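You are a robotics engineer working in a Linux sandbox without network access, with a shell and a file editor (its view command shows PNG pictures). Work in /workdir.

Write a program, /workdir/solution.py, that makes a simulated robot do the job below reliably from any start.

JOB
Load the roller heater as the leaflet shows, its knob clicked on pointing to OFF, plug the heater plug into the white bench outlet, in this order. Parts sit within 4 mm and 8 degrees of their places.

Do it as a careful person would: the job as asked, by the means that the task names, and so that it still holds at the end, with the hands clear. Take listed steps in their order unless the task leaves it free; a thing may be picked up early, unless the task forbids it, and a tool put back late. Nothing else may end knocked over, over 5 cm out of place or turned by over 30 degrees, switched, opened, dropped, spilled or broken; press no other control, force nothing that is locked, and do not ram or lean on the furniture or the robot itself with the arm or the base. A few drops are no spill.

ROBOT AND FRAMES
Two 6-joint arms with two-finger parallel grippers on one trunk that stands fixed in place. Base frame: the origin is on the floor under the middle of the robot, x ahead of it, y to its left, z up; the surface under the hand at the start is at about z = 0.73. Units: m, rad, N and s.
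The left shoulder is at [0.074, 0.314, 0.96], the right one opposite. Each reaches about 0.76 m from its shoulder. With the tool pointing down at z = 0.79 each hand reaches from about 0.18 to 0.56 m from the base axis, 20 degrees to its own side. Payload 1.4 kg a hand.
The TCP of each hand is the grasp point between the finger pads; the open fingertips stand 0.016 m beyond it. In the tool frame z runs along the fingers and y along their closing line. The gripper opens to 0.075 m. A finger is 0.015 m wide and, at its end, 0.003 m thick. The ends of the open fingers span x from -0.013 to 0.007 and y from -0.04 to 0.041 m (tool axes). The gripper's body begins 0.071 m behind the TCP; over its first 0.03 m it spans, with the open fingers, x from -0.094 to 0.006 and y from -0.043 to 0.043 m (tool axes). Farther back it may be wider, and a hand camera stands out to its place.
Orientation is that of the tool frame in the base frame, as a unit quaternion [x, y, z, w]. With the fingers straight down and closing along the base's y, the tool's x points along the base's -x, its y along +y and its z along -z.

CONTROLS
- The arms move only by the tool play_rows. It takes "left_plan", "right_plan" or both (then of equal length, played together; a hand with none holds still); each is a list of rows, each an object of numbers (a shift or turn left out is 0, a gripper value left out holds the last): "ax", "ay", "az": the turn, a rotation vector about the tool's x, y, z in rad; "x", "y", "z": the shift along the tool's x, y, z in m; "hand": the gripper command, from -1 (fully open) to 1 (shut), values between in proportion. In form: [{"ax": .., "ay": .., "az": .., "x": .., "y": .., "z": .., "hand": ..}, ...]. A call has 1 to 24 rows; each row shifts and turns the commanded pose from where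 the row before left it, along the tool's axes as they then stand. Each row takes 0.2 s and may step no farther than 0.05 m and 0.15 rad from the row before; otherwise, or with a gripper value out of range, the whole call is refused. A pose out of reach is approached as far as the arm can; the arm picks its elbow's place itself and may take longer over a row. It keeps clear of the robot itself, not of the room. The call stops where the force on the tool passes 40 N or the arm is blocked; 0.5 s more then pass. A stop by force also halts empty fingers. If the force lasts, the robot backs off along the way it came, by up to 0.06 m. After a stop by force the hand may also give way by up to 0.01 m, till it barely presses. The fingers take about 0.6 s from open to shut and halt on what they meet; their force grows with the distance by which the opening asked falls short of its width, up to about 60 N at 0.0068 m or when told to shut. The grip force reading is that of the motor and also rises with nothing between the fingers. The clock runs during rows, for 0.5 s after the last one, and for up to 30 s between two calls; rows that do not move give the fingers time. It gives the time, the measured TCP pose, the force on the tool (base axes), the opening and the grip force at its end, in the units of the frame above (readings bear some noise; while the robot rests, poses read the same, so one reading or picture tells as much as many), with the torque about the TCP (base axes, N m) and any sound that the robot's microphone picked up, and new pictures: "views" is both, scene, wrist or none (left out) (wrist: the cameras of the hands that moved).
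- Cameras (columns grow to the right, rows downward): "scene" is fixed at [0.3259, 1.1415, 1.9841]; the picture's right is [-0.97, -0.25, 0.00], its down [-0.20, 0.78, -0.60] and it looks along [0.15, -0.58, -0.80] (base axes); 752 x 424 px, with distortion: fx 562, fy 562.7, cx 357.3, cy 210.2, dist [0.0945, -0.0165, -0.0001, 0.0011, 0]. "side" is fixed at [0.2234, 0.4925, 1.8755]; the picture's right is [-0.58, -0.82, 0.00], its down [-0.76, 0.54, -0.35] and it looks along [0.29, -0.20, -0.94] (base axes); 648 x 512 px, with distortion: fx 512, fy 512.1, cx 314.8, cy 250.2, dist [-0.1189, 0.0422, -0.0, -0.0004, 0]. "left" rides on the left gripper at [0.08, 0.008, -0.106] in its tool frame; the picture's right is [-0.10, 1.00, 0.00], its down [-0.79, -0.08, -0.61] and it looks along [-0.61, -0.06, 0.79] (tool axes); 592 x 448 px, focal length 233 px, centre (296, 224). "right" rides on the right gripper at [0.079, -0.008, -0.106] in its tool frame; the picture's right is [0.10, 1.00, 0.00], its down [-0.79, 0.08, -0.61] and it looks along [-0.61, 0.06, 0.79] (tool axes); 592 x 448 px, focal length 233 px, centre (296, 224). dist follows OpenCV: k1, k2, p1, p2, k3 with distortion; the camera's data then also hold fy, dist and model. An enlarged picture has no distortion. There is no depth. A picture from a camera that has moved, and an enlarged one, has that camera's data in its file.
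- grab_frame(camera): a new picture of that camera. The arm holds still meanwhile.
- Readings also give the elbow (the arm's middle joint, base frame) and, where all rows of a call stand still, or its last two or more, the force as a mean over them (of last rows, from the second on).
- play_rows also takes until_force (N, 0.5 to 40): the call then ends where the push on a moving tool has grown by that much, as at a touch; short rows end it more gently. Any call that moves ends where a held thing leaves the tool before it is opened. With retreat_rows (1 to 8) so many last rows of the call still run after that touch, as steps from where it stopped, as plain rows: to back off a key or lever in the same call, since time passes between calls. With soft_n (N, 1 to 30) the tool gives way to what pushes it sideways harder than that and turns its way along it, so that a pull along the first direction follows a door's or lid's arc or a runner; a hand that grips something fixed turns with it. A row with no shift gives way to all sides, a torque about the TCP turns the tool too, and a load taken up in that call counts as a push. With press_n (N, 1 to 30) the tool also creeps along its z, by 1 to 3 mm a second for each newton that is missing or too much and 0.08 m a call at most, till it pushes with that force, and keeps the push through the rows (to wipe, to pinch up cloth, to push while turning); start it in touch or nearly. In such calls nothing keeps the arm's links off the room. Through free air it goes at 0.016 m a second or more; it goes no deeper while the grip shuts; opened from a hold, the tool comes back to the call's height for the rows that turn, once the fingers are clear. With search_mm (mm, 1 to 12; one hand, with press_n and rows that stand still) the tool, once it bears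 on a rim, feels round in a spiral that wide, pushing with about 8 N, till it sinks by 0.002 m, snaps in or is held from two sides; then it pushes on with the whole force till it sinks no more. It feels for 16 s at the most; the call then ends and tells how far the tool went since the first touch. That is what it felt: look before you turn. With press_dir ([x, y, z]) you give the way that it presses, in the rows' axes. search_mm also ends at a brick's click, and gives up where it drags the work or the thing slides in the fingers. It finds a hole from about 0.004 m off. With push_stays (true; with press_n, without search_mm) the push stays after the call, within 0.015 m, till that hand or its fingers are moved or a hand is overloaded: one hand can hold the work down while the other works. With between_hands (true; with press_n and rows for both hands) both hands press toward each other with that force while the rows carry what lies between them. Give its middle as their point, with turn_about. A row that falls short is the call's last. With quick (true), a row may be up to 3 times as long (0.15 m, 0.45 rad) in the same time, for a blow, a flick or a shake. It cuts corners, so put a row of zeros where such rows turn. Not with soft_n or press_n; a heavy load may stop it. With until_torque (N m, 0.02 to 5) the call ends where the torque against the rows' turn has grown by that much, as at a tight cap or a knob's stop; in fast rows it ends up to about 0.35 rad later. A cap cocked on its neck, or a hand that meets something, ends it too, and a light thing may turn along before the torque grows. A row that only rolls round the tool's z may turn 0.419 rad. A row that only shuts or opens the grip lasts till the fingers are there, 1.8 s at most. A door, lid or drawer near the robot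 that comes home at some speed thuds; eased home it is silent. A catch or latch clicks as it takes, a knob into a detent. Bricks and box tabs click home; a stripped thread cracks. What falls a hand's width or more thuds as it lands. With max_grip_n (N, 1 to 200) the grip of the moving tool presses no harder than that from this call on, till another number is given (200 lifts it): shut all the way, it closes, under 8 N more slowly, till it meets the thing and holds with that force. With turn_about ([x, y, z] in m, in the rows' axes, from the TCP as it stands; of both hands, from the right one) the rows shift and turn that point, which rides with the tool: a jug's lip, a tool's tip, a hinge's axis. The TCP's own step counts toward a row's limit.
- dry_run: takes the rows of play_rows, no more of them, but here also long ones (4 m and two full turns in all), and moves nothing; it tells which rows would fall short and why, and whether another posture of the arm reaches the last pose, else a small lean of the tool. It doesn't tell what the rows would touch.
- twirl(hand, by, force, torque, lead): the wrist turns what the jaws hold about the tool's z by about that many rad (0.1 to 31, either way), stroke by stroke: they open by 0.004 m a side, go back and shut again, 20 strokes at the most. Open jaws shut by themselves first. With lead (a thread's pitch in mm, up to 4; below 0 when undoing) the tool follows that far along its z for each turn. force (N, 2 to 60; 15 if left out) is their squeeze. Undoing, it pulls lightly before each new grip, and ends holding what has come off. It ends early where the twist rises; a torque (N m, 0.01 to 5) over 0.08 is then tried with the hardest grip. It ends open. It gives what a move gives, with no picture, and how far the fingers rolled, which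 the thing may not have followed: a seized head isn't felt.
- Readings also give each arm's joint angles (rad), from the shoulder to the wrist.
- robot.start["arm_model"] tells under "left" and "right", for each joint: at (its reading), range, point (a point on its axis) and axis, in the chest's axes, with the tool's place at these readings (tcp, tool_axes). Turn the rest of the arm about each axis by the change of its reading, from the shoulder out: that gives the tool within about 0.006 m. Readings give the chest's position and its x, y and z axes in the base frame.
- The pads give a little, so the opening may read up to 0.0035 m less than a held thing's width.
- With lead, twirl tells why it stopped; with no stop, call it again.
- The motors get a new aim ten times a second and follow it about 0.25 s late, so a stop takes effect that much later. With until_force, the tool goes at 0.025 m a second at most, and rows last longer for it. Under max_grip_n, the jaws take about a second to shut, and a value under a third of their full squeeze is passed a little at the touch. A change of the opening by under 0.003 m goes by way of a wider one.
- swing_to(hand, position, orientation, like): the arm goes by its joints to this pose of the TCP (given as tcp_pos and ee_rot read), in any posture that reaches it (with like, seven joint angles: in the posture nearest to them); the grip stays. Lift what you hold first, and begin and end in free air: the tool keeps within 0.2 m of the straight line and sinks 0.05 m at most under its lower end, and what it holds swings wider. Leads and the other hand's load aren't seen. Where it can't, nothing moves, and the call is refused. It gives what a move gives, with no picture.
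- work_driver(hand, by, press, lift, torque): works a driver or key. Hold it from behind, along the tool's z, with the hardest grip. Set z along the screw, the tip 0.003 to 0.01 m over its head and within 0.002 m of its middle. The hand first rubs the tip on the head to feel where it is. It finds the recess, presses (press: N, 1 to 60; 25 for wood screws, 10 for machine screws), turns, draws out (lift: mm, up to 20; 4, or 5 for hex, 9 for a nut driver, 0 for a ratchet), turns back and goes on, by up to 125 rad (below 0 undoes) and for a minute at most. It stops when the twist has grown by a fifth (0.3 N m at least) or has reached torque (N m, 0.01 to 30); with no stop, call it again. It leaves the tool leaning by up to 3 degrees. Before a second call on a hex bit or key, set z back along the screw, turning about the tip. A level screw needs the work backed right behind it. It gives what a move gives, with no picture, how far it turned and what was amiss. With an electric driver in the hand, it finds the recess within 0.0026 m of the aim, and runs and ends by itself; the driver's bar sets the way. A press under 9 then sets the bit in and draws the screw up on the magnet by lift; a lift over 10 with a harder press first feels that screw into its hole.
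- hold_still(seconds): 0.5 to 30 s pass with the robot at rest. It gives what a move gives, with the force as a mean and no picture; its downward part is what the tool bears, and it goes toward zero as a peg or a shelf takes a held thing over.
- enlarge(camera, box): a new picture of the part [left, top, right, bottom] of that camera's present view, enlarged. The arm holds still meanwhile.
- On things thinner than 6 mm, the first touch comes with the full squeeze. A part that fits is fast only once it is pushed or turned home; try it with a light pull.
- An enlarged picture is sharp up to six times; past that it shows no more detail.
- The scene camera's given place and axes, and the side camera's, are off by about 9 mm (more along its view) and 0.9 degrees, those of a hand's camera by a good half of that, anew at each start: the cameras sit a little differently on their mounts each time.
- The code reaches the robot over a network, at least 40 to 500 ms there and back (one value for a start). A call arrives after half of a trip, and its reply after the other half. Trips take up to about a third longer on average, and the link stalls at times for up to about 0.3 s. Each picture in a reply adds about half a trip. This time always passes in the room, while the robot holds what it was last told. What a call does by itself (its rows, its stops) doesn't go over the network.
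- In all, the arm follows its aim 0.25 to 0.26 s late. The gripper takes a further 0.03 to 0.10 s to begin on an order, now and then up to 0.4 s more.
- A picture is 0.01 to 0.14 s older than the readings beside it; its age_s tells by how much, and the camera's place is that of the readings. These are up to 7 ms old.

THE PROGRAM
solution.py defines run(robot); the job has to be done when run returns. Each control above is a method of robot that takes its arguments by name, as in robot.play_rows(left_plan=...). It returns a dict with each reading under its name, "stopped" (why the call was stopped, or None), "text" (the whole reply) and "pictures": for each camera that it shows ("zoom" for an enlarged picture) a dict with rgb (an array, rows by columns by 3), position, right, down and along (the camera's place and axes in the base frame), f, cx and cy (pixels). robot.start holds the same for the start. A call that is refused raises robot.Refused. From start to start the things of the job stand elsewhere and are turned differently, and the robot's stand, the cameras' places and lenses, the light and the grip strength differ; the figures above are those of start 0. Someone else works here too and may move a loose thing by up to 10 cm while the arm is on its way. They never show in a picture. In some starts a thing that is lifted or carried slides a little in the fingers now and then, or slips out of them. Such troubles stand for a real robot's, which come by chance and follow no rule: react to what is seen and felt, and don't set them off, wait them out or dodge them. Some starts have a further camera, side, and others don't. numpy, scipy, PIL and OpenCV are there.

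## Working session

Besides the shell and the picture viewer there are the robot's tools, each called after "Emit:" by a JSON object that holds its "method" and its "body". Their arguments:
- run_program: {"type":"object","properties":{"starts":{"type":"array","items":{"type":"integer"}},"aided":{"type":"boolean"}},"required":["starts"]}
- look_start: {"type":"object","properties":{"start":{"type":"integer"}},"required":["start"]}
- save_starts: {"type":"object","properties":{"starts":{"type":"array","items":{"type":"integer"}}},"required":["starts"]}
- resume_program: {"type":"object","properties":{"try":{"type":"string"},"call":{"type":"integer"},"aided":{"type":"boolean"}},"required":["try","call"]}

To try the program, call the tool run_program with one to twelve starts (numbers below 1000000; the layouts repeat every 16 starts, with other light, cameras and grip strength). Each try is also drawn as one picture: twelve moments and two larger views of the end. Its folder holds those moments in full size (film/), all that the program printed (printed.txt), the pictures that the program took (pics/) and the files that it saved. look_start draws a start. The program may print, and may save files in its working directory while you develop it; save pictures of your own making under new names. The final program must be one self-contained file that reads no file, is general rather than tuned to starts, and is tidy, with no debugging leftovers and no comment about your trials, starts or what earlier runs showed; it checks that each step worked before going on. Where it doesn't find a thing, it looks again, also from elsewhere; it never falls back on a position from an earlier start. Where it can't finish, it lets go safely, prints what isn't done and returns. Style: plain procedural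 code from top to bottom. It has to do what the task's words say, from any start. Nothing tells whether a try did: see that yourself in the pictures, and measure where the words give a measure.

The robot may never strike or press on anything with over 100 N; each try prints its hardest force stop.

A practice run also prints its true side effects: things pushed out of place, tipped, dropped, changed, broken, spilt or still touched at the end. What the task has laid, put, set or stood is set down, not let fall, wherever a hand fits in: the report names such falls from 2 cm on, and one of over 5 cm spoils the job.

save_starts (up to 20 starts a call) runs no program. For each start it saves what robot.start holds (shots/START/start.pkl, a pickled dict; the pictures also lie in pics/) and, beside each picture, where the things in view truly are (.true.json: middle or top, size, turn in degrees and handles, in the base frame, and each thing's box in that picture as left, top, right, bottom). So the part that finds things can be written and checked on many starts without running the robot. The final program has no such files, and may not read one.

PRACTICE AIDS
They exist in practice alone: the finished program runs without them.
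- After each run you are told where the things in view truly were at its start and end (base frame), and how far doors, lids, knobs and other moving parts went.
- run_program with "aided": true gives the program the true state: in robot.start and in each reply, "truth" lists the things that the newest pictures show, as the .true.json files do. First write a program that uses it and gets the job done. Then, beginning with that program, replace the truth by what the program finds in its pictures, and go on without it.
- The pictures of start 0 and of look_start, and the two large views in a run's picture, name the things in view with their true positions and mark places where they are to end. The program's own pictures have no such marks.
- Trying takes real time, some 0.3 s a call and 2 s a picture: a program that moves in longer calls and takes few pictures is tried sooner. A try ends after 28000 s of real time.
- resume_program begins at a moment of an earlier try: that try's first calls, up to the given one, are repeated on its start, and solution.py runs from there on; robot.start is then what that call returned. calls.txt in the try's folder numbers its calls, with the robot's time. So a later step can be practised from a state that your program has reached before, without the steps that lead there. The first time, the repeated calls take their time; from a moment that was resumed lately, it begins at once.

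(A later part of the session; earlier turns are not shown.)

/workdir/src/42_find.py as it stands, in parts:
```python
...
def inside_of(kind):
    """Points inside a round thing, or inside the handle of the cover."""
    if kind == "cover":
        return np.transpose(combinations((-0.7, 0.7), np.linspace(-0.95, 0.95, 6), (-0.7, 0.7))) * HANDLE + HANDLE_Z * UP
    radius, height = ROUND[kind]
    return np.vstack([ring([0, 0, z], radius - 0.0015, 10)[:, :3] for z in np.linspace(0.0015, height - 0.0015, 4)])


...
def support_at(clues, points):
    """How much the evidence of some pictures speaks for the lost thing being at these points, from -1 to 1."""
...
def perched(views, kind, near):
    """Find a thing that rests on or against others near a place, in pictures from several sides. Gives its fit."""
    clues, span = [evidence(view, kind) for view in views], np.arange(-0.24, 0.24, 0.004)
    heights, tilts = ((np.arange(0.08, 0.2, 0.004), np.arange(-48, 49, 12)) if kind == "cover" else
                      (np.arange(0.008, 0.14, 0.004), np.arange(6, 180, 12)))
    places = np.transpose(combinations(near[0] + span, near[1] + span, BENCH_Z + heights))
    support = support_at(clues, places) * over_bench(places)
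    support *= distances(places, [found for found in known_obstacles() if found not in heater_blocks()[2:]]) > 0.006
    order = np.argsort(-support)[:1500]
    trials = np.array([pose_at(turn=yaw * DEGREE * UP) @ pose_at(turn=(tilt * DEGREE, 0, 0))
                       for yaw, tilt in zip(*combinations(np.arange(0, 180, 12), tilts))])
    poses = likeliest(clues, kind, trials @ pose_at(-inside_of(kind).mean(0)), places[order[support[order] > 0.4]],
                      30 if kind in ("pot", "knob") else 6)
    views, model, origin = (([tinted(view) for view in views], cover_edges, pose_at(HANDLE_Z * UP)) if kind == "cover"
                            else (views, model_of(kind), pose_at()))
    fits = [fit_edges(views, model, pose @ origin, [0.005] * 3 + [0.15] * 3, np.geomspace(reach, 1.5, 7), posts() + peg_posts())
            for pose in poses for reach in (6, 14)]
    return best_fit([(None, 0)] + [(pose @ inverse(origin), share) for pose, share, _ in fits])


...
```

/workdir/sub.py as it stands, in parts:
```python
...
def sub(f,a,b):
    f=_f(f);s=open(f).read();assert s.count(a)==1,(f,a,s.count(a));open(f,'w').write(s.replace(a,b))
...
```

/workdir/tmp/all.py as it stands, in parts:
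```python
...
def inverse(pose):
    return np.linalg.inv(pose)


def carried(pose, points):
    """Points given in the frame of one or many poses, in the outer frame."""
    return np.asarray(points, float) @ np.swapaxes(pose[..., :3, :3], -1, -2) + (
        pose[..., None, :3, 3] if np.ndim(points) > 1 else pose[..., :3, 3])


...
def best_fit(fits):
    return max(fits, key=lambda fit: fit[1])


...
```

```bash
cd /workdir && cat src/44_things.py && sed -n 70,200p src/45_survey.py
```

```text
# ---------------------------------------------------------------- the list of things
# A thing has a kind, a pose, a state ("loose", "held" or "placed") and the quality of its last sighting.

def blocks_of(thing):
    kind, pose = thing["kind"], thing["pose"]
    if kind == "cover":
        top = carried(pose, points_of(kind))[:, 2].max()
        return [block(pose @ pose_at(COVER[2] * UP), COVER[0], COVER[1], COVER[2] * np.hypot(*pose[:2, 2]), top),
                block(pose, HANDLE[0], HANDLE[1], 0, pose[2, 3] + HANDLE_Z + HANDLE[2])]
    if kind == "outlet":
        return [block(pose, 0, 0, OUTLET_BASE, pose[2, 3] - 0.008), block(pose, OUTLET_PLATE, OUTLET_PLATE, 0, pose[2, 3])]
    radius, (low, high) = girth_of(kind), carried(pose, [(0, 0, z) for z in span_of(kind)])
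    axis = pose_at((low + high) / 2, np.arctan2(*(high - low)[1::-1]) * UP)
    top = max(low[2], high[2]) + radius * np.hypot(*pose[:2, 2])
    cord = [block(axis, 0.03, 0, 0.006, BENCH_Z + 0.016, (0.06, 0))] if kind == "plug" and not upright(pose) else []
    return [block(axis, np.hypot(*(high - low)[:2]) / 2, 0, radius, top)] + cord


def girth_of(kind):
    return ROUND[kind][0] if kind in ROUND else {"plug": PLUG[0] + 0.002, "cover": COVER[0], "outlet": OUTLET_BASE}[kind]


def span_of(kind):
    return (0, ROUND[kind][1]) if kind in ROUND else {"plug": (-PIN_LENGTH, 2 * PLUG[2]), "cover": (0, 2 * HANDLE_Z),
                                                     "outlet": (0, 0)}[kind]


def points_of(kind):
    """Points on the outside of a thing, in its frame."""
    if kind == "cover":
        x, y, z = combinations(np.linspace(-1, 1, 11), np.linspace(-1, 1, 15), (0, 2))
        return (np.c_[x, y, z] * COVER)[np.maximum(np.abs(x), np.abs(y)) > 0.99]
    return np.vstack([ring([0, 0, z], girth_of(kind), 10)[:, :3] for z in np.linspace(*span_of(kind), 3)])


def middle_of(thing):
    return carried(thing["pose"], (0, 0, sum(span_of(thing["kind"])) / 2))


def name_of(kind):
    return f"{kind} roller" if kind in ROWS else kind


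def things_of(kind, *states):
    return [thing for thing in WORLD["things"] if thing["kind"] == kind and (not states or thing["state"] in states)]


def forget(thing):
    WORLD["things"] = [kept for kept in WORLD["things"] if kept is not thing]
    WORLD["lost"] = middle_of(thing)


def note_fall(hand):
    """The hand's load has slipped out: it has to be found again, and so has all that it may have knocked."""
    print(f"The {name_of(ARMS[hand]['load']['kind'])} slipped out of the {hand} hand.")
    place = tool_of(hand)[:3, 3]
    for thing in WORLD["things"]:
        near = np.linalg.norm((middle_of(thing) - place)[:2]) < 0.15
        if thing is ARMS[hand]["load"] or near and thing["state"] == "loose" and thing["kind"] in ROUND:
            forget(thing)
    WORLD["lost"], ARMS[hand]["load"] = place, None


def fit_at_rest(view, kind, pose, search=0.004, but=None, widely=False):
    """Fit a thing that rests as it does in this pose; widely, allowing for an arm that is far off.

    A poor fit is tried again: a roller from nearer and farther, the plug lying on each of its other sides.
    """
    turn = 1e-4 if upright(pose) and (kind in ROWS or kind == "pot") else 0.2
    height, tilt, enough = (search, 0.02, 0.75) if widely else (0.002, 0.005, 0)
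    away, fits = unit((pose - view["pose"])[:3, 3] * [1, 1, 0]), []
    others = ([shifted(pose, more * away) for more in (0.012, -0.012)] if kind in ROWS else
              [pose @ pose_at(turn=k * np.pi / 2 * UP) for k in (1, 2, 3)] if kind == "plug" else [])
    for guess in [pose] + others:
        fits.append(fit_thing(view, kind, guess, [search, search, height, tilt, tilt, turn], search, but, enough=enough))
        if fits[0][1] > 0.85:
            break
    return best_fit(fits)


def confirmed(view, kind, pose, share):
    """Whether a fit met enough edges. Bright light washes out those of the pot's lid, so its colour counts too."""
    if kind == "pot" and upright(pose) and share > 0.3:
        side = ring(pose[:3, 3] + ROUND[kind][1] / 2 * UP, ROUND[kind][0], 24)
        if flat_colours(view, side[facing(side, view["pose"][:3, 3]), :3], kind)[0].sum() > 4:
            return True
    return share > 0.55


def grounded(kind, pose):
    """The pose of a thing on the bench without the error in height that the camera's posture has put into it."""
    resting = min(resting_poses(kind), key=lambda resting: np.linalg.norm((resting - pose)[2, :3] * [1, 1, 10]))
    error = pose[2, 3] - resting[2, 3] - BENCH_Z
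    askew = abs(np.subtract(*np.arccos(np.clip([pose[2, 2], resting[2, 2]], -1, 1))))
    return shifted(pose, -error * UP) if abs(error) < 0.012 and askew < LEAN else pose


def over_bench(points):
    return carried(inverse(WORLD["heater"]), points)[..., 0] > WORLD["edge"] + 0.01


def off_heater(points):
    return distances(points * [1, 1, 0] + (BENCH_Z + 0.03) * UP, heater_blocks()) > 0


def notice(view):
    """Bring the list of things up to date by a picture."""
    for old in WORLD["things"]:
        old["missed"] += bool(well_seen(view, middle_of(old)) & in_sight(view, middle_of(old)))
    add_sightings(view, [standing_rollers, standing_pots, standing_knobs, lying_plugs, covers, outlets])


def add_sightings(view, detectors):
    sightings = []
    for detect in detectors:
        for kind, pose in detect(view):
            if not off_heater(pose[None, :3, 3])[0]:
                continue
            thing = {"kind": kind, "pose": pose, "state": "loose"}
            known = next((old for old in WORLD["things"] if overlap(old, thing)), None)
            pose, share = fit_at_rest(view, kind, pose, 0.012 if kind == "cover" else 0.004, known)
            thing["pose"] = pose if kind == "outlet" else grounded(kind, pose)
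            thing["quality"] = share / np.linalg.norm(middle_of(thing) - view["pose"][:3, 3]) ** 0.5
            if confirmed(view, kind, pose, share) and (kind not in ROWS or shows_top(view, kind, pose)):
                sightings.append(thing)
    for new in sorted(sightings, key=lambda thing: thing["quality"]):
        rivals = [old for old in WORLD["things"] if overlap(old, new)]
        same = [old for old in rivals if old["kind"] == new["kind"]]
        if any(old["state"] != "loose" for old in rivals):
            continue
        if same:
            moved = np.linalg.norm(middle_of(new) - middle_of(same[0])) > 0.01
            same[0].update(new if moved or new["quality"] > same[0]["quality"] else {}, missed=0)
        elif all(new["quality"] > old["quality"] or old["missed"] > 1 for old in rivals):
            WORLD["things"] = [old for old in WORLD["things"] if not overlap(old, new)] + [dict(new, missed=0)]
    for kind, count in COUNTS.items():
        while len(things_of(kind)) > count:
            forget(max(things_of(kind, "loose"), key=lambda thing: (thing["missed"], -thing["quality"])))


def overlap(one, two):
    apart = np.linalg.norm((middle_of(one) - middle_of(two))[:2])
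    return "held" not in (one["state"], two["state"]) and apart < 0.8 * (girth_of(one["kind"]) + girth_of(two["kind"]))


def missing():
    return [kind for kind, count in COUNTS.items() if len(things_of(kind)) < count]


    return views


HEATER_LOOKS = {"left": [(25, 30, 0.3, 0), (50, 35, 0.26, -10), (20, 55, 0.24, 25), (0, 25, 0.22, 0),
                         (-20, 55, 0.24, -25), (-50, 35, 0.26, 10), (-20, 35, 0.42, -20), (0, 65, 0.3, 0),
                         (30, 45, 0.34, 15), (-30, 45, 0.3, 0), (0, 40, 0.28, 20)],
                "right": [(0, 45, 0.42, 0), (25, 50, 0.36, 10), (0, 62, 0.32, 30), (-25, 55, 0.36, -15),
                          (10, 70, 0.42, 0), (-12, 48, 0.38, 15), (15, 58, 0.34, -20), (0, 52, 0.3, 0)]}
LOOK_Z = BENCH_Z + 0.03
BENCH_LOOKS = {"left": [(0.68, 0.7, 48, 0.26), (0.46, 0.66, 15, 0.33), (0.46, 0.45, 15, 0.3), (0.34, 0.33, 8, 0.3),
                        (0.8, 0.33, 55, 0.24), (0.79, 0.08, 55, 0.24), (0.38, 0.08, 10, 0.33)],
               "right": [(0.33, 0.02, 10, 0.33), (0.66, -0.02, 45, 0.26), (0.7, -0.22, 45, 0.26), (0.42, -0.22, 8, 0.33)]}


def bench_edge(views):
    """Where the green bench ends in front of the heater, along the heater's x."""
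    grid = level_grid((-0.4, -0.4), (-BODY_X, 0.4), 0, 0.005)
    green, seen = np.sum([flat_colours(view, carried(WORLD["heater"], grid), "bench", "seen") for view in views], (0, 3))
    return grid[(green > 0.4 * seen + 20).argmax(), 0, 0]


def survey(robot):
    """Calibrate both arms and find everything on the bench. Tells whether that worked."""
    if not (park(robot, "left") and calibrate_fingers(robot, "right") and park(robot, "right")
            and calibrate_fingers(robot, "left") and find_heater(robot)):
        return False
    views = []
    for hand in ARMS:
        views += calibrate_arm(robot, hand, HEATER_LOOKS[hand], 9 if hand == "left" else 5)
        views += [look_from(robot, hand, (x, y, LOOK_Z), 0, slant, distance)
                  for x, y, slant, distance in BENCH_LOOKS[hand]]
    views = [recalibrated(view) for view in views if view is not None]
    for view in views:
        notice(view)
    dump("survey", views=views)  #DBG
    if min(len(arm["sightings"]) for arm in ARMS.values()) < 3:
        return False
    WORLD.update(lost=None, edge=bench_edge(views))
    note("edge", WORLD["edge"])  #DBG
    search(robot)
    dump("world")  #DBG
    return True


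def views_of_ends(thing):
    """Hands and tool poses from which an end of a round thing is in sight, the plainest first."""
    middle, axis, found = middle_of(thing), thing["pose"][:3, 2], []
    for hand in ARMS:
        for swing, slant in zip(*combinations((-60, -30, 0, 30, 60), (20, 45))):
            tool = viewpoint(hand, middle, swing * DEGREE, slant * DEGREE, 0.2)
            if tool is not None:
                eye = carried(tool, ARMS[hand]["mount"][:3, 3])
                square = unit(eye - middle) @ axis
                end = middle + np.sign(square) * ROUND[thing["kind"]][1] / 2 * axis
                if abs(square) > 0.4 and distances(np.linspace(end, eye, 40), known_obstacles()).min() > 0.003:
                    found.append((abs(square) - 3 * np.linalg.norm(eye - middle), hand, tool))
    return [option[1:] for option in sorted(found, key=lambda option: -option[0])]


def examine(robot, kind, pose, share):
    """List what seems to be a fallen thing; a round one after a closer look at an end, with its top the right way."""
    thing = {"kind": kind, "pose": pose, "state": "loose", "quality": 0.0, "missed": 0}
    note("suspect", kind, share, None if pose is None else (pose[:3, 3], pose[:3, 2]))  #DBG
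    if kind == "cover" and share > 0.55:
        WORLD["things"].append(thing)
    for attempt in range(3 if kind in ROUND and share > 0.4 else 0):
        for hand, tool in views_of_ends(thing)[attempt:attempt + 1]:
            if not (park(robot, other(hand)) and travel(robot, hand, tool)):
                continue
            view = look(robot, hand, middle_of(thing), 0.1)
            notice(view)
            pose, share = best_fit([fallen(view, kind)] + [fit_at_rest(view, kind, thing["pose"] @ ends, widely=True)
                                                           for ends in (pose_at(), turned_over(kind))])
            if kind not in missing() or pose is None or not has_colour(view, kind, pose):
                return
            pose = pose if (view["pose"] - pose)[:3, 3] @ pose[:3, 2] > 0 else pose @ turned_over(kind)
            dump("examine", view=view, pose=pose, kind=kind)  #DBG
            note("examine", kind, hand, share, pose[:3, 3], pose[:3, 2], shows_top(view, kind, pose))  #DBG
            if share < 0.6:
                continue
            thing["pose"] = grounded(kind, pose)
            if unit(view["pose"][:3, 3] - carried(pose, ROUND[kind][1] * UP)) @ pose[:3, 2] > 0.25:
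                turn = pose_at(turn=pointer_yaw(view, pose)[0] * UP) if kind == "knob" else pose_at()
                thing["pose"] = thing["pose"] @ (turn if shows_top(view, kind, pose) else turned_over(kind))
                WORLD["things"].append(thing)
                return


def look_for_missing(robot, looks):
    """Take these looks at the bench as long as something is missing. Gives the pictures."""
    views = []
    for hand, place, swing, slant, distance in looks:
        if not missing():
            break
        note("search", missing(), hand, place, swing)  #DBG
        leaning_cover = block(WORLD["heater"], BODY_X, 0.2, 0.03, BENCH_Z + 0.18, (0, 0.08))
        WORLD["unexplored"] = UNEXPLORED + [leaning_cover] * (WORLD["lost"] is not None and "cover" in missing())
        view = look_from(robot, hand, place, swing, slant, distance)
        if view is not None:
            views.append(view)
            notice(view)
            dump("search", view=view)  #DBG
            for kind in ROUND:
                if kind in missing():
                    examine(robot, kind, *fallen(view, kind))
    return views


def search(robot):
    """Look for what is missing: near where it was lost, on the heater, then all over the bench from several sides."""
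    middle = carried(WORLD["heater"], (0, 0.08 if "cover" in missing() else -0.04, 0.07))
    for place, slant, distance in [] if WORLD["lost"] is None else [((*WORLD["lost"][:2], LOOK_Z), 25, 0.28), (middle, 30, 0.3)]:
        hand = "left" if place[1] > -0.05 else "right"
        views = look_for_missing(robot, [(hand, place, swing, slant, distance) for swing in (0, 40, -40)])
        for kind in [*ROUND, "cover"]:
            if kind in missing() and len(views) > 1:
                examine(robot, kind, *perched(views, kind, place))
    look_for_missing(robot, [(hand, (x, y, LOOK_Z), swing, slant + more, distance)
                             for swing, more in ((25, 5), (-25, 5), (0, -8))
                             for hand in ARMS for x, y, slant, distance in BENCH_LOOKS[hand][::-1]])
    WORLD.update(unexplored=[], lost=None)
```

```bash
cd /workdir && cat src/60_handle.py src/70_jobs.py src/90_run.py
```

```text
# ---------------------------------------------------------------- taking and putting

GRIP_FORCE = 35
PRESSES = {"knob": (7, 9, 13, 9, 17), "plug": (6, 16, 18, 22, 26, 30)}
HOVER_Z = BENCH_Z + 0.1


def aligned(kind, pose, like):
    """Of a thing's symmetric poses, the one nearest to another."""
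    poses = pose @ symmetries_of(kind)
    return poses[np.linalg.norm(change_to(poses, like), axis=1).argmin()]


def hover_over(hand, tool, rise=0.045):
    return raised(hand, tool, max(tool[2, 3] + rise, HOVER_Z))


def approach(robot, hand, thing, goal):
    """Hover over a thing and see where exactly it is. Gives the grasp that serves for its goal, or None."""
    kind = thing["kind"]
    for _ in range(4):
        planned = thing["pose"]
        grasp = best_grasp(hand, thing, planned, goal)
        note("approach", hand, kind, planned[:3, 3] * 1e3, grasp["rating"], np.arccos(-grasp.get("tool", AXES)[2, 2]) / DEGREE)  #DBG
        if (np.isinf(grasp["rating"]) or not park(robot, other(hand))
                or not travel(robot, hand, hover_over(hand, grasp["tool"]), grasp["gap"])):
            break
        view = look(robot, hand)
        thing["quality"] = 0.0
        notice(view)
        pose, share = fit_at_rest(view, kind, thing["pose"], but=thing)
        if share < 0.7 or kind in ROWS:
            pose, share = best_fit([fit_at_rest(view, kind, thing["pose"], 0.007, thing, widely=True), (pose, share)])
        dump("hover", view=view, pose=pose, kind=kind)  #DBG
        note("hover", share, (pose - planned)[:3, 3] * 1e3)  #DBG
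        there = share >= 0.6 if kind in ROWS else share >= 0.5 or confirmed(view, kind, pose, share)
        if not (there and any(thing is known for known in WORLD["things"])):
            forget(thing)
            break
        pose, offset = aligned(kind, pose, planned), inverse(planned) @ grasp["tool"]
        thing["pose"] = grounded(kind, pose)
        if (np.linalg.norm((pose - planned)[:2, 3]) < 0.012
                and np.isfinite(rating(hand, (thing["pose"] @ offset)[None], grasp["gap"], obstacles(but=thing))[0])):
            return dict(grasp, tool=pose @ offset)
    return None


def take(robot, hand, thing, goal=None):
    """Pick a thing up so that it can be put at its goal. Tells whether the hand holds it."""
    grasp = approach(robot, hand, thing, goal)
    if grasp is None:
        return False
    tool, tight = grasp["tool"], grasp["gap"] - grasp["width"] < 0.01
    ready = settle(robot, hand, shifted(tool, 0.025 * UP), 0.001) if tight else move(robot, hand, hover_over(hand, tool, 0.03))
    if ready and settle(robot, hand, tool, 0.001 if tight else 0.002, too_high=0.0015):
        missed = carried(inverse(tool_of(hand)), tool[:3, 3]) * [1, 0, 1]
        held = grip(robot, hand, GRIP_FORCE)
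        note("grip", held * 1e3, grasp["width"] * 1e3, change_to(tool_of(hand), tool) * 1e3)  #DBG
        if abs(held - grasp["width"] + 0.001) < 0.004:
            thing.update(state="held", offset=shifted(inverse(grasp["hold"]), missed), width=held)
            ARMS[hand]["load"] = thing
            return True
        set_gap(robot, hand, grasp["gap"])
    move(robot, hand, hover_over(hand, tool))
    return False


def fit_in_hand(view, thing, offset, search=0.005, enough=0.75, loosely=False):
    spread = ([0.002, 0.001, 0.002, 0.01, 0.01, 0.01] if thing["kind"] == "cover" else
              [0.006, 0.004, 0.006, 0.15, 0.2, 0.15] if loosely else [0.004, 0.002, 0.004, 0.03, 0.08, 0.03])
    return fit_thing(view, thing["kind"], view["tool"] @ offset, spread, search, thing, view["tool"][:3, :3], enough)


def seek_in_hand(view, thing, loosely):
    """Fit the held thing from many guesses of how it may have swung or slid between the pads: a little, or loosely."""
    pinch, axis = pose_at((0, 0, 0.007)), thing["offset"][:3, 2]
    across = unit(np.cross(AXES[1], axis))
    changes = (combinations(np.arange(-3, 4) * 0.25, np.arange(-2, 3) * 0.2, (-0.016, -0.008, 0, 0.008)) if loosely
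               else combinations(np.arange(-2, 3) * 0.15, [0], (-0.005, 0, 0.005)))
    guesses = [pinch @ pose_at(turn=swing * AXES[1]) @ pose_at(slide * axis, tilt * across) @ inverse(pinch) @ thing["offset"]
               for swing, tilt, slide in zip(*changes)]
    fits = sorted((fit_in_hand(view, thing, guess, 0.005, 0, loosely) for guess in guesses), key=lambda fit: -fit[1])
    return best_fit(fit_in_hand(view, thing, inverse(view["tool"]) @ pose, 0.0025, 0, loosely) for pose, _ in fits[:6])


def look_at_load(robot, hand, radius=None, around=None):
    """See how the held thing sits in the fingers. Gives the picture, or None if the thing isn't there."""
    thing = ARMS[hand]["load"]
    if thing is None:
        return None
    if radius and around is None:
        around = middle_of(dict(thing, pose=tool_of(hand) @ thing["offset"]))
    view = look(robot, hand, around if radius else None, radius)
    pose, share = fit_in_hand(view, thing, thing["offset"])
    if share < 0.9 and thing["kind"] in ROWS:
        note("unsure", share)  #DBG
        pose, share = best_fit([(pose, share + 0.02), seek_in_hand(view, thing, False)])
    if share < 0.55 and thing["kind"] == "cover":
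        note("cover unseen", share)  #DBG
        pose, share = view["tool"] @ thing["offset"], 0.55    # seen through itself; the fingers' gap tells that it is there
    elif share < (0.72 if thing["kind"] in ROWS else 0.55):
        note("seek in hand", share)  #DBG
        whole = look(robot, hand) if radius else view
        sought, met = seek_in_hand(whole, thing, True)
        dump("seek", view=whole, pose=sought, kind=thing["kind"])  #DBG
        if met > max(share, 0.5) + 0.1:
            pose, share = best_fit([(pose, share), fit_in_hand(view, thing, inverse(whole["tool"]) @ sought, 0.003, 0)])
    dump("load", view=view, pose=pose, kind=thing["kind"])  #DBG
    note("load", share, change_to(inverse(view["tool"]) @ pose, thing["offset"]) * 1e3, ARMS[hand]["gap"] * 1e3)  #DBG
    if share < 0.5 or ARMS[hand]["load"] is None:
        return None
    thing.update(pose=pose, offset=inverse(view["tool"]) @ pose)
    return view


def heater_in(view):
    """The heater's pose as this picture shows it, in which the arm's errors of the moment cancel."""
    pose, share = fit_or_seek(view, heater_edges, WORLD["heater"], [0.003] * 3 + [0.005] * 3, 0.004, posts(), enough=0.65)
    note("heater", share, change_to(pose, WORLD["heater"]) * 1e3)  #DBG
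    return pose if share > 0.35 else WORLD["heater"]


def tool_for(hand, goal):
    """The best tool pose that has the held thing at a goal, or None."""
    thing = ARMS[hand]["load"]
    if thing is None:
        return None
    tools = goal @ symmetries_of(thing["kind"]) @ inverse(thing["offset"])
    rated = rating(hand, tools, min(ARMS[hand]["gap"] + LEAVING_SLACK, OPEN_GAP), obstacles(),
                   lift_for(thing["kind"], goal), least=-0.0015)
    note("tool_for", rated.max())  #DBG
    return tools[rated.argmax()] if np.isfinite(rated.max()) else None


def let_go(robot, hand, pose, slack=LEAVING_SLACK):
    """Open the fingers on the held thing, which then rests at this pose, and lift the hand off it."""
    arm = ARMS[hand]
    if arm["load"] is not None:
        arm["load"].update(pose=pose, state="loose", quality=0.0, missed=0)
        arm["load"] = None
    play(robot, hand, [arm["command"]] * 2, arm["gap"] + slack + 0.002)
    move(robot, hand, hover_over(hand, tool_of(hand)))


def set_down(robot, hand, spot, even_blind=False):
    """Put the held thing on a free spot of the bench. Tells whether it is there."""
    thing = ARMS[hand]["load"]
    tool, rise = tool_for(hand, spot), 0.04 if weight_in(hand) else 0.07
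    if tool is None or not (travel(robot, hand, hover_over(hand, tool, rise)) and (look_at_load(robot, hand) or even_blind)):
        return False
    tool = tool_for(hand, spot)
    if tool is None or not (travel(robot, hand, hover_over(hand, tool, rise))
                            and settle(robot, hand, shifted(tool, 0.01 * UP), 0.004)):
        return False
    spot = tool @ thing["offset"]
    move(robot, hand, shifted(tool, -0.003 * UP), 0.04)
    note("set down", change_to(tool_of(hand), tool) * 1e3, ARMS[hand]["force"])  #DBG
    let_go(robot, hand, pose_at((*spot[:2, 3], BENCH_Z), yaw_of(spot) * UP) if upright(spot) else spot)
    return True


def slide_down(robot, hand, tool, entry):
    """Lower the load to a pose. Tells whether it went in, rather than coming to rest on an edge."""
    for height in (entry - 0.014, -0.001):
        if height < 0 and weight_in(hand):    # the cover has room round the rollers, but little round the plate
            settle(robot, hand, shifted(tool, 0.009 * UP), 0.0007, 4)
        move(robot, hand, shifted(tool, height * UP), 0.05)
        note("lower", height, change_to(tool_of(hand), tool) * 1e3, ARMS[hand]["force"])  #DBG
        short = (tool_of(hand) - tool)[2, 3] - height
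        if short > 0.009:
            return False
    if short > 0.003:
        move(robot, hand, shifted(tool, -(short + 0.001) * UP), 0.05)
    return True


def pressing(hand, force):
    """The command that makes the soft joints press the load down where it is, as straight as the wrist allows."""
    bends = bends_at(hand, true_joints(hand, tool_of(hand)), ARMS[hand]["load"]["offset"])
    down = -force * bends[:, 2]
    sideways = np.linalg.solve(bends[3:5, :2], np.clip(down[3:5], -WRIST_BEND, WRIST_BEND) - down[3:5])
    return chain(hand, joints_for(hand, ARMS[hand]["read"]) + down + bends[:, :2] @ sideways)[0]


def bend_to(robot, hand, command, **options):
    """Take the command to a pose with all joints alike, so that the push keeps its direction."""
    start, goal = joints_for(hand, np.array([ARMS[hand]["command"], command]))
    steps = np.linspace(start, goal, 2 + int(np.abs(goal - start).sum() / 0.07))[1:]
    play(robot, hand, chain(hand, steps)[0], leash=1.0, **options)


def feel_in(robot, hand, tool, entry):
    """Dip the load toward a close fit, each time where that is likeliest to be, till it sinks in."""
    arm = ARMS[hand]
    shifts = np.transpose(combinations(*[np.arange(-0.003, 0.0031, 0.00025)] * 2, [0]))
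    chances = np.exp(-0.5 * (shifts ** 2).sum(1) / 0.0011 ** 2)
    for attempt in range(14):
        aim = shifted(tool, shifts[chances.argmax()] + (entry - 0.011) * UP)
        way = [shifted(aim, 0.018 * UP)[None], aim[None]]
        if follow(robot, hand, way[not attempt:], 0.04)["stopped"] or arm["load"] is None:
            break
        landed = (tool_of(hand) - tool)[:3, 3]
        note("feel", shifts[chances.argmax(), :2] * 1e3, change_to(tool_of(hand), tool) * 1e3, arm["force"])  #DBG
        if landed[2] < entry - 0.0025:
            return True
        arm["lag"][:2] += 0.5 * (shifts[chances.argmax()] - landed)[:2]
        chances *= 1 - 0.85 * np.exp(-0.5 * ((shifts - landed)[:, :2] ** 2).sum(1) / 0.0007 ** 2)
    return False


def click_in(robot, hand, tool, entry):
    """Feel the load into a close fit and press it down, ever harder, till it clicks. Tells whether it did."""
    arm = ARMS[hand]
    WORLD["clicked"] = False
    WORLD["aim"] = tool  #DBG
    dump("aim", tool=tool)  #DBG
    if not feel_in(robot, hand, tool, entry):
        return False
    for force in PRESSES[arm["load"]["kind"]]:
        if arm["load"] is None or WORLD["clicked"]:
            break
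        if force < 10:
            bend_to(robot, hand, pressing(hand, force))
        else:
            bend_to(robot, hand, pressing(hand, force + 8), until_force=force)
        note("pushed", force, change_to(tool_of(hand), tool) * 1e3, arm["force"])  #DBG
        bend_to(robot, hand, shifted(arm["read"], 0.001 * UP))
    return WORLD["clicked"]


def hides_peg(view, kind, goal):
    """Whether a roller's colour covers the place of its peg, without reaching out in front of its seat."""
    eye, radius = view["pose"][:3, 3], ROUND[kind][0]
    angles, heights = combinations(np.arctan2(*(eye - goal[:3, 3])[1::-1]) + np.linspace(-0.6, 0.6, 7), np.linspace(0.012, 0.046, 9))
    outward = np.c_[np.cos(angles), np.sin(angles), 0 * angles]
    face, front = goal[:3, 3] + radius * outward + np.outer(heights, UP), goal[:3, 3] + (radius + 0.008) * outward
    face = face[in_sight(view, face) & ~behind_posts(face, eye, peg_posts())]
    covered, spilt = (flat_colours(view, points, kind)[0].mean() if len(points) else 0 for points in (face, front))
    note("peg", len(face), covered, spilt)  #DBG
    return covered > 0.75 and spilt < 0.6


def put_on_heater(robot, hand, seat):
    """Lower the held thing onto its seat on the heater. Tells whether it sits there."""
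    thing = ARMS[hand]["load"]
    kind, goal = thing["kind"], WORLD["heater"] @ seat
    above = lift_for(kind, goal) * UP
    for _ in range(4):
        tool = tool_for(hand, goal)
        if tool is None or not travel(robot, hand, shifted(tool, above)):
            return False
        seat = inverse(WORLD["heater"]) @ aligned(kind, goal, tool @ thing["offset"])
        view = look_at_load(robot, hand, None if kind == "cover" else 0.08, goal[:3, 3] + above)
        if view is None:
            return False
        seen = heater_in(view) @ seat
        tool = seen @ inverse(thing["offset"])
        if not settle(robot, hand, shifted(tool, (ENTRY[kind] + 0.005) * UP)) or ARMS[hand]["load"] is None:
            continue
        if ((click_in if kind == "knob" else slide_down)(robot, hand, tool, ENTRY[kind])
                and (kind not in ROWS or hides_peg(look(robot, hand), kind, seen))):
            let_go(robot, hand, WORLD["heater"] @ seat, 0.012 if kind in ("knob", "cover") else LEAVING_SLACK)
            return sits(robot, hand, thing, seat)
        move(robot, hand, shifted(tool, above))
    return False


def sits(robot, hand, thing, seat):
    """Look whether a thing sits on its seat, if need be from other sides too, and if so mark it as placed."""
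    kind = thing["kind"]
    middle, radius = middle_of(dict(thing, pose=WORLD["heater"] @ seat)), 0.3 if kind == "cover" else 0.09
    for swing in (None, 25, -25):
        view = look(robot, hand, middle, radius) if swing is None else look_from(robot, hand, middle, swing, 40, 0.22, 0, radius)
        if view is None:
            continue
        goal = heater_in(view) @ seat
        pose, share = fit_thing(view, kind, goal, [0.002, 0.002, 0.004, 0.03, 0.03, 0.1], 0.004, thing)
        dump("sits", view=view, pose=pose, kind=kind)  #DBG
        note("sits", share, change_to(pose, goal) * 1e3)  #DBG
        miss = change_to(aligned(kind, pose, goal), goal)
        on_edge = kind == "cover" and miss[2] > 0.0013
        if (share > 0.5 and np.linalg.norm(miss[:3]) < 0.0032 and np.linalg.norm(miss[3:]) < 6 * DEGREE and not on_edge
                and (kind not in ROWS or hides_peg(view, kind, goal))):
            thing["state"] = "placed"
            return True
        if share > 0.5:
            thing["pose"] = pose
    return False


# ---------------------------------------------------------------- loading the heater

RELAY_COST = 1.5


def free_spots(thing, hand, resting):
    """Poses in which a thing rests so, well inside the bench and with room round it; the handiest come first."""
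    kind = thing["kind"]
    near = (0.42, thing["pose"][1, 3] if kind == "cover" else 0.3 if hand == "left" else 0.05)
    turns = (np.arange(-90, 90, 15) if kind == "cover" else [0] if upright(resting) and kind != "knob"
             else np.arange(0, 360, 45))
    front = WORLD["edge"] + (0.115 if kind == "cover" else 0.09)
    x, y, turn = combinations(np.arange(front, -0.03, 0.02), np.arange(-0.42, 0.37, 0.02), turns)
    places = WORLD["heater"] @ tool_pose(np.c_[x, y, 0 * x], turn * DEGREE, np.pi)
    blocks = [(*found[:6], 2.0) for found in obstacles(but=thing)]
    room = clearance(shifted(places @ resting, UP), points_of(kind), blocks)
    order = np.argsort(np.linalg.norm(places[:, :2, 3] - near, axis=1) - 8 * room)
    spots = []
    for place in places[order[room[order] > 0.015]]:
        if len(spots) < 6 * len(turns) and all(np.linalg.norm(place - spot) > 0.05 for spot in spots):
            spots.append(place)
    return [place @ resting for place in spots]


def onward_rating(thing, spot, goal):
    """How well a thing can be taken on from a spot; one that lies there has to be stood up first."""
    if thing["kind"] == "plug":
        return plug_lifter(thing, spot)[0]
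    standing = pose_at((*middle_of(dict(thing, pose=spot))[:2], BENCH_Z))
    return best_grasp("left", thing, spot, goal if upright(spot) else standing)["rating"]


def best_relay(thing, goal):
    """The rating, hand and spot for moving a thing to where it can be taken on to its goal."""
    best, start = (-np.inf, None, None), thing["pose"]
    tables = {hand: takings(hand, thing, start, all_grasps(thing["kind"], start)) for hand in ARMS}
    for resting in resting_poses(thing["kind"])[:2 if upright(start) else 3]:
        for hand, table in tables.items():
            for spot in free_spots(thing, hand, resting) if len(table["rating"]) else []:
                score = best_of(hand, thing, table, spot)["rating"]
                if score > best[0] + 0.3:
                    best = max(best, (min(score, onward_rating(thing, spot, goal)), hand, spot), key=lambda option: option[0])
                if best[0] > min(table["rating"].max() - 1, -2):
                    break
        if best[0] > -8:
            break
    return best


def relay(robot, thing, goal, direct=-np.inf):
    """Move a thing to a handier spot, if that beats this rating of the direct way. Tells whether that was tried."""
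    score, hand, spot = best_relay(thing, goal)
    note("relay", score, hand, None if spot is None else (spot[:3, 3], spot[:3, 2]))  #DBG
    if score - RELAY_COST <= direct:
        return False
    if take(robot, hand, thing, spot) and not set_down(robot, hand, spot):
        put_away(robot, hand)
    return True


def put_away(robot, hand):
    """Set down whatever the hand holds on a free spot, at worst just as it is held. Tells whether the hand is empty."""
    thing = ARMS[hand]["load"]
    if thing is None:
        return True
    as_held = tool_of(hand) @ thing["offset"]
    as_held = shifted(as_held, -np.r_[middle_of(dict(thing, pose=as_held))[:2],
                                      carried(as_held, points_of(thing["kind"]))[:, 2].min()])
    tries = 3
    for resting in resting_poses(thing["kind"]) + [as_held]:
        for spot in free_spots(thing, hand, resting):
            if tries and tool_for(hand, spot) is not None:
                tries -= 1
                set_down(robot, hand, spot, even_blind=not tries or resting is as_held)
    return ARMS[hand]["load"] is None


def hands_free_and_found(robot, kind):
    """Empty the hands and look again for what has been lost. Tells whether a thing of this kind is at hand."""
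    if not all([put_away(robot, hand) for hand in ARMS]):
        return False
    if WORLD["lost"] is not None or not things_of(kind, "loose"):
        search(robot)
    return bool(things_of(kind, "loose"))


def fetch_from_behind(robot):
    """Bring forward the rollers that would be hard to reach over the loaded heater."""
    loaded = [block(WORLD["heater"], PLATE_X - 0.01, PLATE_Y - 0.008, 0, BENCH_Z + SEAT_Z["large"] + ROUND["large"][1])]
    for thing in [thing for kind in ROWS for thing in things_of(kind, "loose")]:
        if carried(inverse(WORLD["heater"]), thing["pose"][:3, 3])[0] > 0:
            WORLD["unexplored"] = loaded
            score = max(best_grasp(hand, thing, thing["pose"])["rating"] for hand in ARMS)
            WORLD["unexplored"] = []
            note("behind", thing["kind"], thing["pose"][:3, 3], score)  #DBG
            if score < -2 and hands_free_and_found(robot, thing["kind"]):
                relay(robot, thing, WORLD["heater"] @ pose_at((ROWS[thing["kind"]]["x"], 0, SEAT_Z[thing["kind"]])))


def load_part(robot, kind, x, y):
    """Bring a thing of this kind to its seat on the heater. Tells whether that worked."""
    seat = pose_at((x, y, SEAT_Z[kind]))
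    goal = WORLD["heater"] @ seat
    for attempt in range(16):
        if not hands_free_and_found(robot, kind):
            return False
        loose = sorted(things_of(kind, "loose"), key=lambda thing: np.linalg.norm(middle_of(thing)[:2] - (0.4, 0.3)))
        loose = [thing for thing in loose if not off_heater(middle_of(thing)[None])[0]] or loose
        score, thing = -np.inf, loose[0]
        for candidate in loose:
            score, thing = max((score, thing), (best_grasp("left", candidate, candidate["pose"], goal)["rating"], candidate),
                               key=lambda option: option[0])
            if score > -2:
                break
        note("load_part", kind, score)  #DBG
        direct = -np.inf if attempt % 4 == 3 or kind == "knob" and not upright(thing["pose"]) else score
        if direct < -2.5 and relay(robot, thing, goal, direct):
            continue
        if take(robot, "left", thing, goal) and put_on_heater(robot, "left", seat):
            return True
    return False


# ---------------------------------------------------------------- the job

def work(robot, steps):
    """Do the steps in their order, taking each off the list once it is done."""
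    if not survey(robot):
        return
    for _ in range(3):
        fetch_from_behind(robot)
    while steps:
        kind, *place = steps[0]
        if not (plug_in(robot) if kind == "plug" else load_part(robot, kind, *place)):
            return
        steps.pop(0)
        dump("state")  #DBG


def run(robot):
    steps = PEGS + [("knob", *SHAFT), ("pot", *WELL), ("cover", 0, 0), ("plug",)]
    begin(robot.start)
    try:
        work(robot, steps)
    except Exception as error:    # whatever has gone wrong, the hands still have to be emptied and cleared
        note(__import__("traceback").format_exc())  #DBG
        print("Stopped early:", repr(error))
        for arm in ARMS.values():
            arm.update(command=arm["read"], unsure=True)
    for hand in ARMS:
        if not put_away(robot, hand):
            print(f"The {hand} hand found no place for what it holds.")
        park(robot, hand)
    names = [name_of(kind) for kind, *_ in steps]
    print("Not in place: " + ", ".join(names) if names else "The heater is loaded and plugged in.")
```

```bash
cd /workdir && cat sub.py && python - <<'E'
from sub import *
sub('42','''                      30 if kind in ("pot", "knob") else 6)
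''','''                      6 if kind == "cover" else 24)
''')
sub('42','''    return best_fit([(None, 0)] + [(pose @ inverse(origin), share) for pose, share, _ in fits])
''','''    return max([(pose @ inverse(origin), share) for pose, share, _ in fits], default=(None, 0),
               key=lambda fit: fit[1] + support_at(clues, carried(fit[0], inside_of(kind))).mean())
''')
E
time python t87.py '048*' large,medium,small,pot,knob
```

```text
import glob
def _f(f): return glob.glob('/workdir/src/'+f+'*')[0] if '/' not in f else f
def sub(f,a,b):
    f=_f(f);s=open(f).read();assert s.count(a)==1,(f,a,s.count(a));open(f,'w').write(s.replace(a,b))
def redef(f,name,new):
    """replace the top-level function name by new text"""
    import re
    f=_f(f);s=open(f).read();m=re.search(r'^def '+name+r'\(.*?(?=^\S|\Z)',s,re.S|re.M);assert m,name
    open(f,'w').write(s[:m.start()]+(new.strip('\n')+'\n\n\n' if new.strip() else '')+s[m.end():])
runs/048_start512 medium 0.79 (array([-0.006,  0.029,  0.102]), array([ 0.009,  0.002, -1.   ])) 4.2
runs/048_start512 small 0 None 0.4
runs/048_start512 small 0 None 0.4
runs/048_start512 knob 0.66 (array([0.153, 0.023, 0.103]), array([ 0.552, -0.698, -0.456])) 4.0
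runs/048_start512 pot 0 None 0.4
runs/048_start514 large 0.89 (array([-0.018, -0.152,  0.056]), array([ 0.962,  0.272, -0.035])) 4.5
runs/048_start514 knob 0.38 (array([-0.214, -0.062,  0.136]), array([-0.945,  0.176,  0.275])) 2.8
runs/048_start515 medium 0.85 (array([0.03 , 0.02 , 0.121]), array([ 0.774,  0.631, -0.053])) 4.7
runs/048_start515 knob 0.48 (array([ 0.048, -0.16 ,  0.046]), array([-0.414,  0.503, -0.759])) 2.9
runs/048_start518 large 0.85 (array([0.013, 0.054, 0.105]), array([ 0.001,  0.007, -1.   ])) 4.7
runs/048_start518 knob 0.73 (array([-0.131,  0.02 ,  0.021]), array([ 0.524, -0.074, -0.848])) 4.8
runs/048_start519 large 0.37 (array([-0.02 , -0.132,  0.069]), array([ 0.088, -0.549, -0.831])) 4.0
runs/048_start519 knob 0.54 (array([-0.211, -0.009,  0.135]), array([-0.933,  0.202,  0.298])) 2.8
runs/048_start519 pot 0.76 (array([ 0.062, -0.044,  0.069]), array([-0.328, -0.591, -0.737])) 2.9
runs/048_start521 small 0 None 0.4
runs/048_start521 knob 0 None 0.8
runs/048_start523 large 0.94 (array([ 0.008, -0.124,  0.055]), array([ 0.964, -0.267, -0.015])) 4.5
runs/048_start523 small 0 None 0.4
runs/048_start523 pot 0.34 (array([-0.009, -0.009,  0.079]), array([ 0.57 ,  0.554, -0.607])) 3.9
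runs/048_start524 large 0.74 (array([ 0.027, -0.14 ,  0.037]), array([-0.029,  0.014,  0.999])) 4.7
runs/048_start524 large 0.93 (array([ 0.035, -0.189,  0.056]), array([-0.941,  0.34 ,  0.007])) 4.7
runs/048_start524 medium 0.83 (array([ 0.002, -0.153,  0.063]), array([ 0.912, -0.139, -0.386])) 4.1
runs/048_start524 knob 0.28 (array([ 0.051, -0.152,  0.039]), array([ 0.693, -0.379,  0.613])) 1.5
runs/048_start524 pot 0.68 (array([-0.043,  0.036,  0.112]), array([ 0.362, -0.9  ,  0.242])) 4.3
real	1m13.964s
user	1m17.146s
sys	0m0.849s
```

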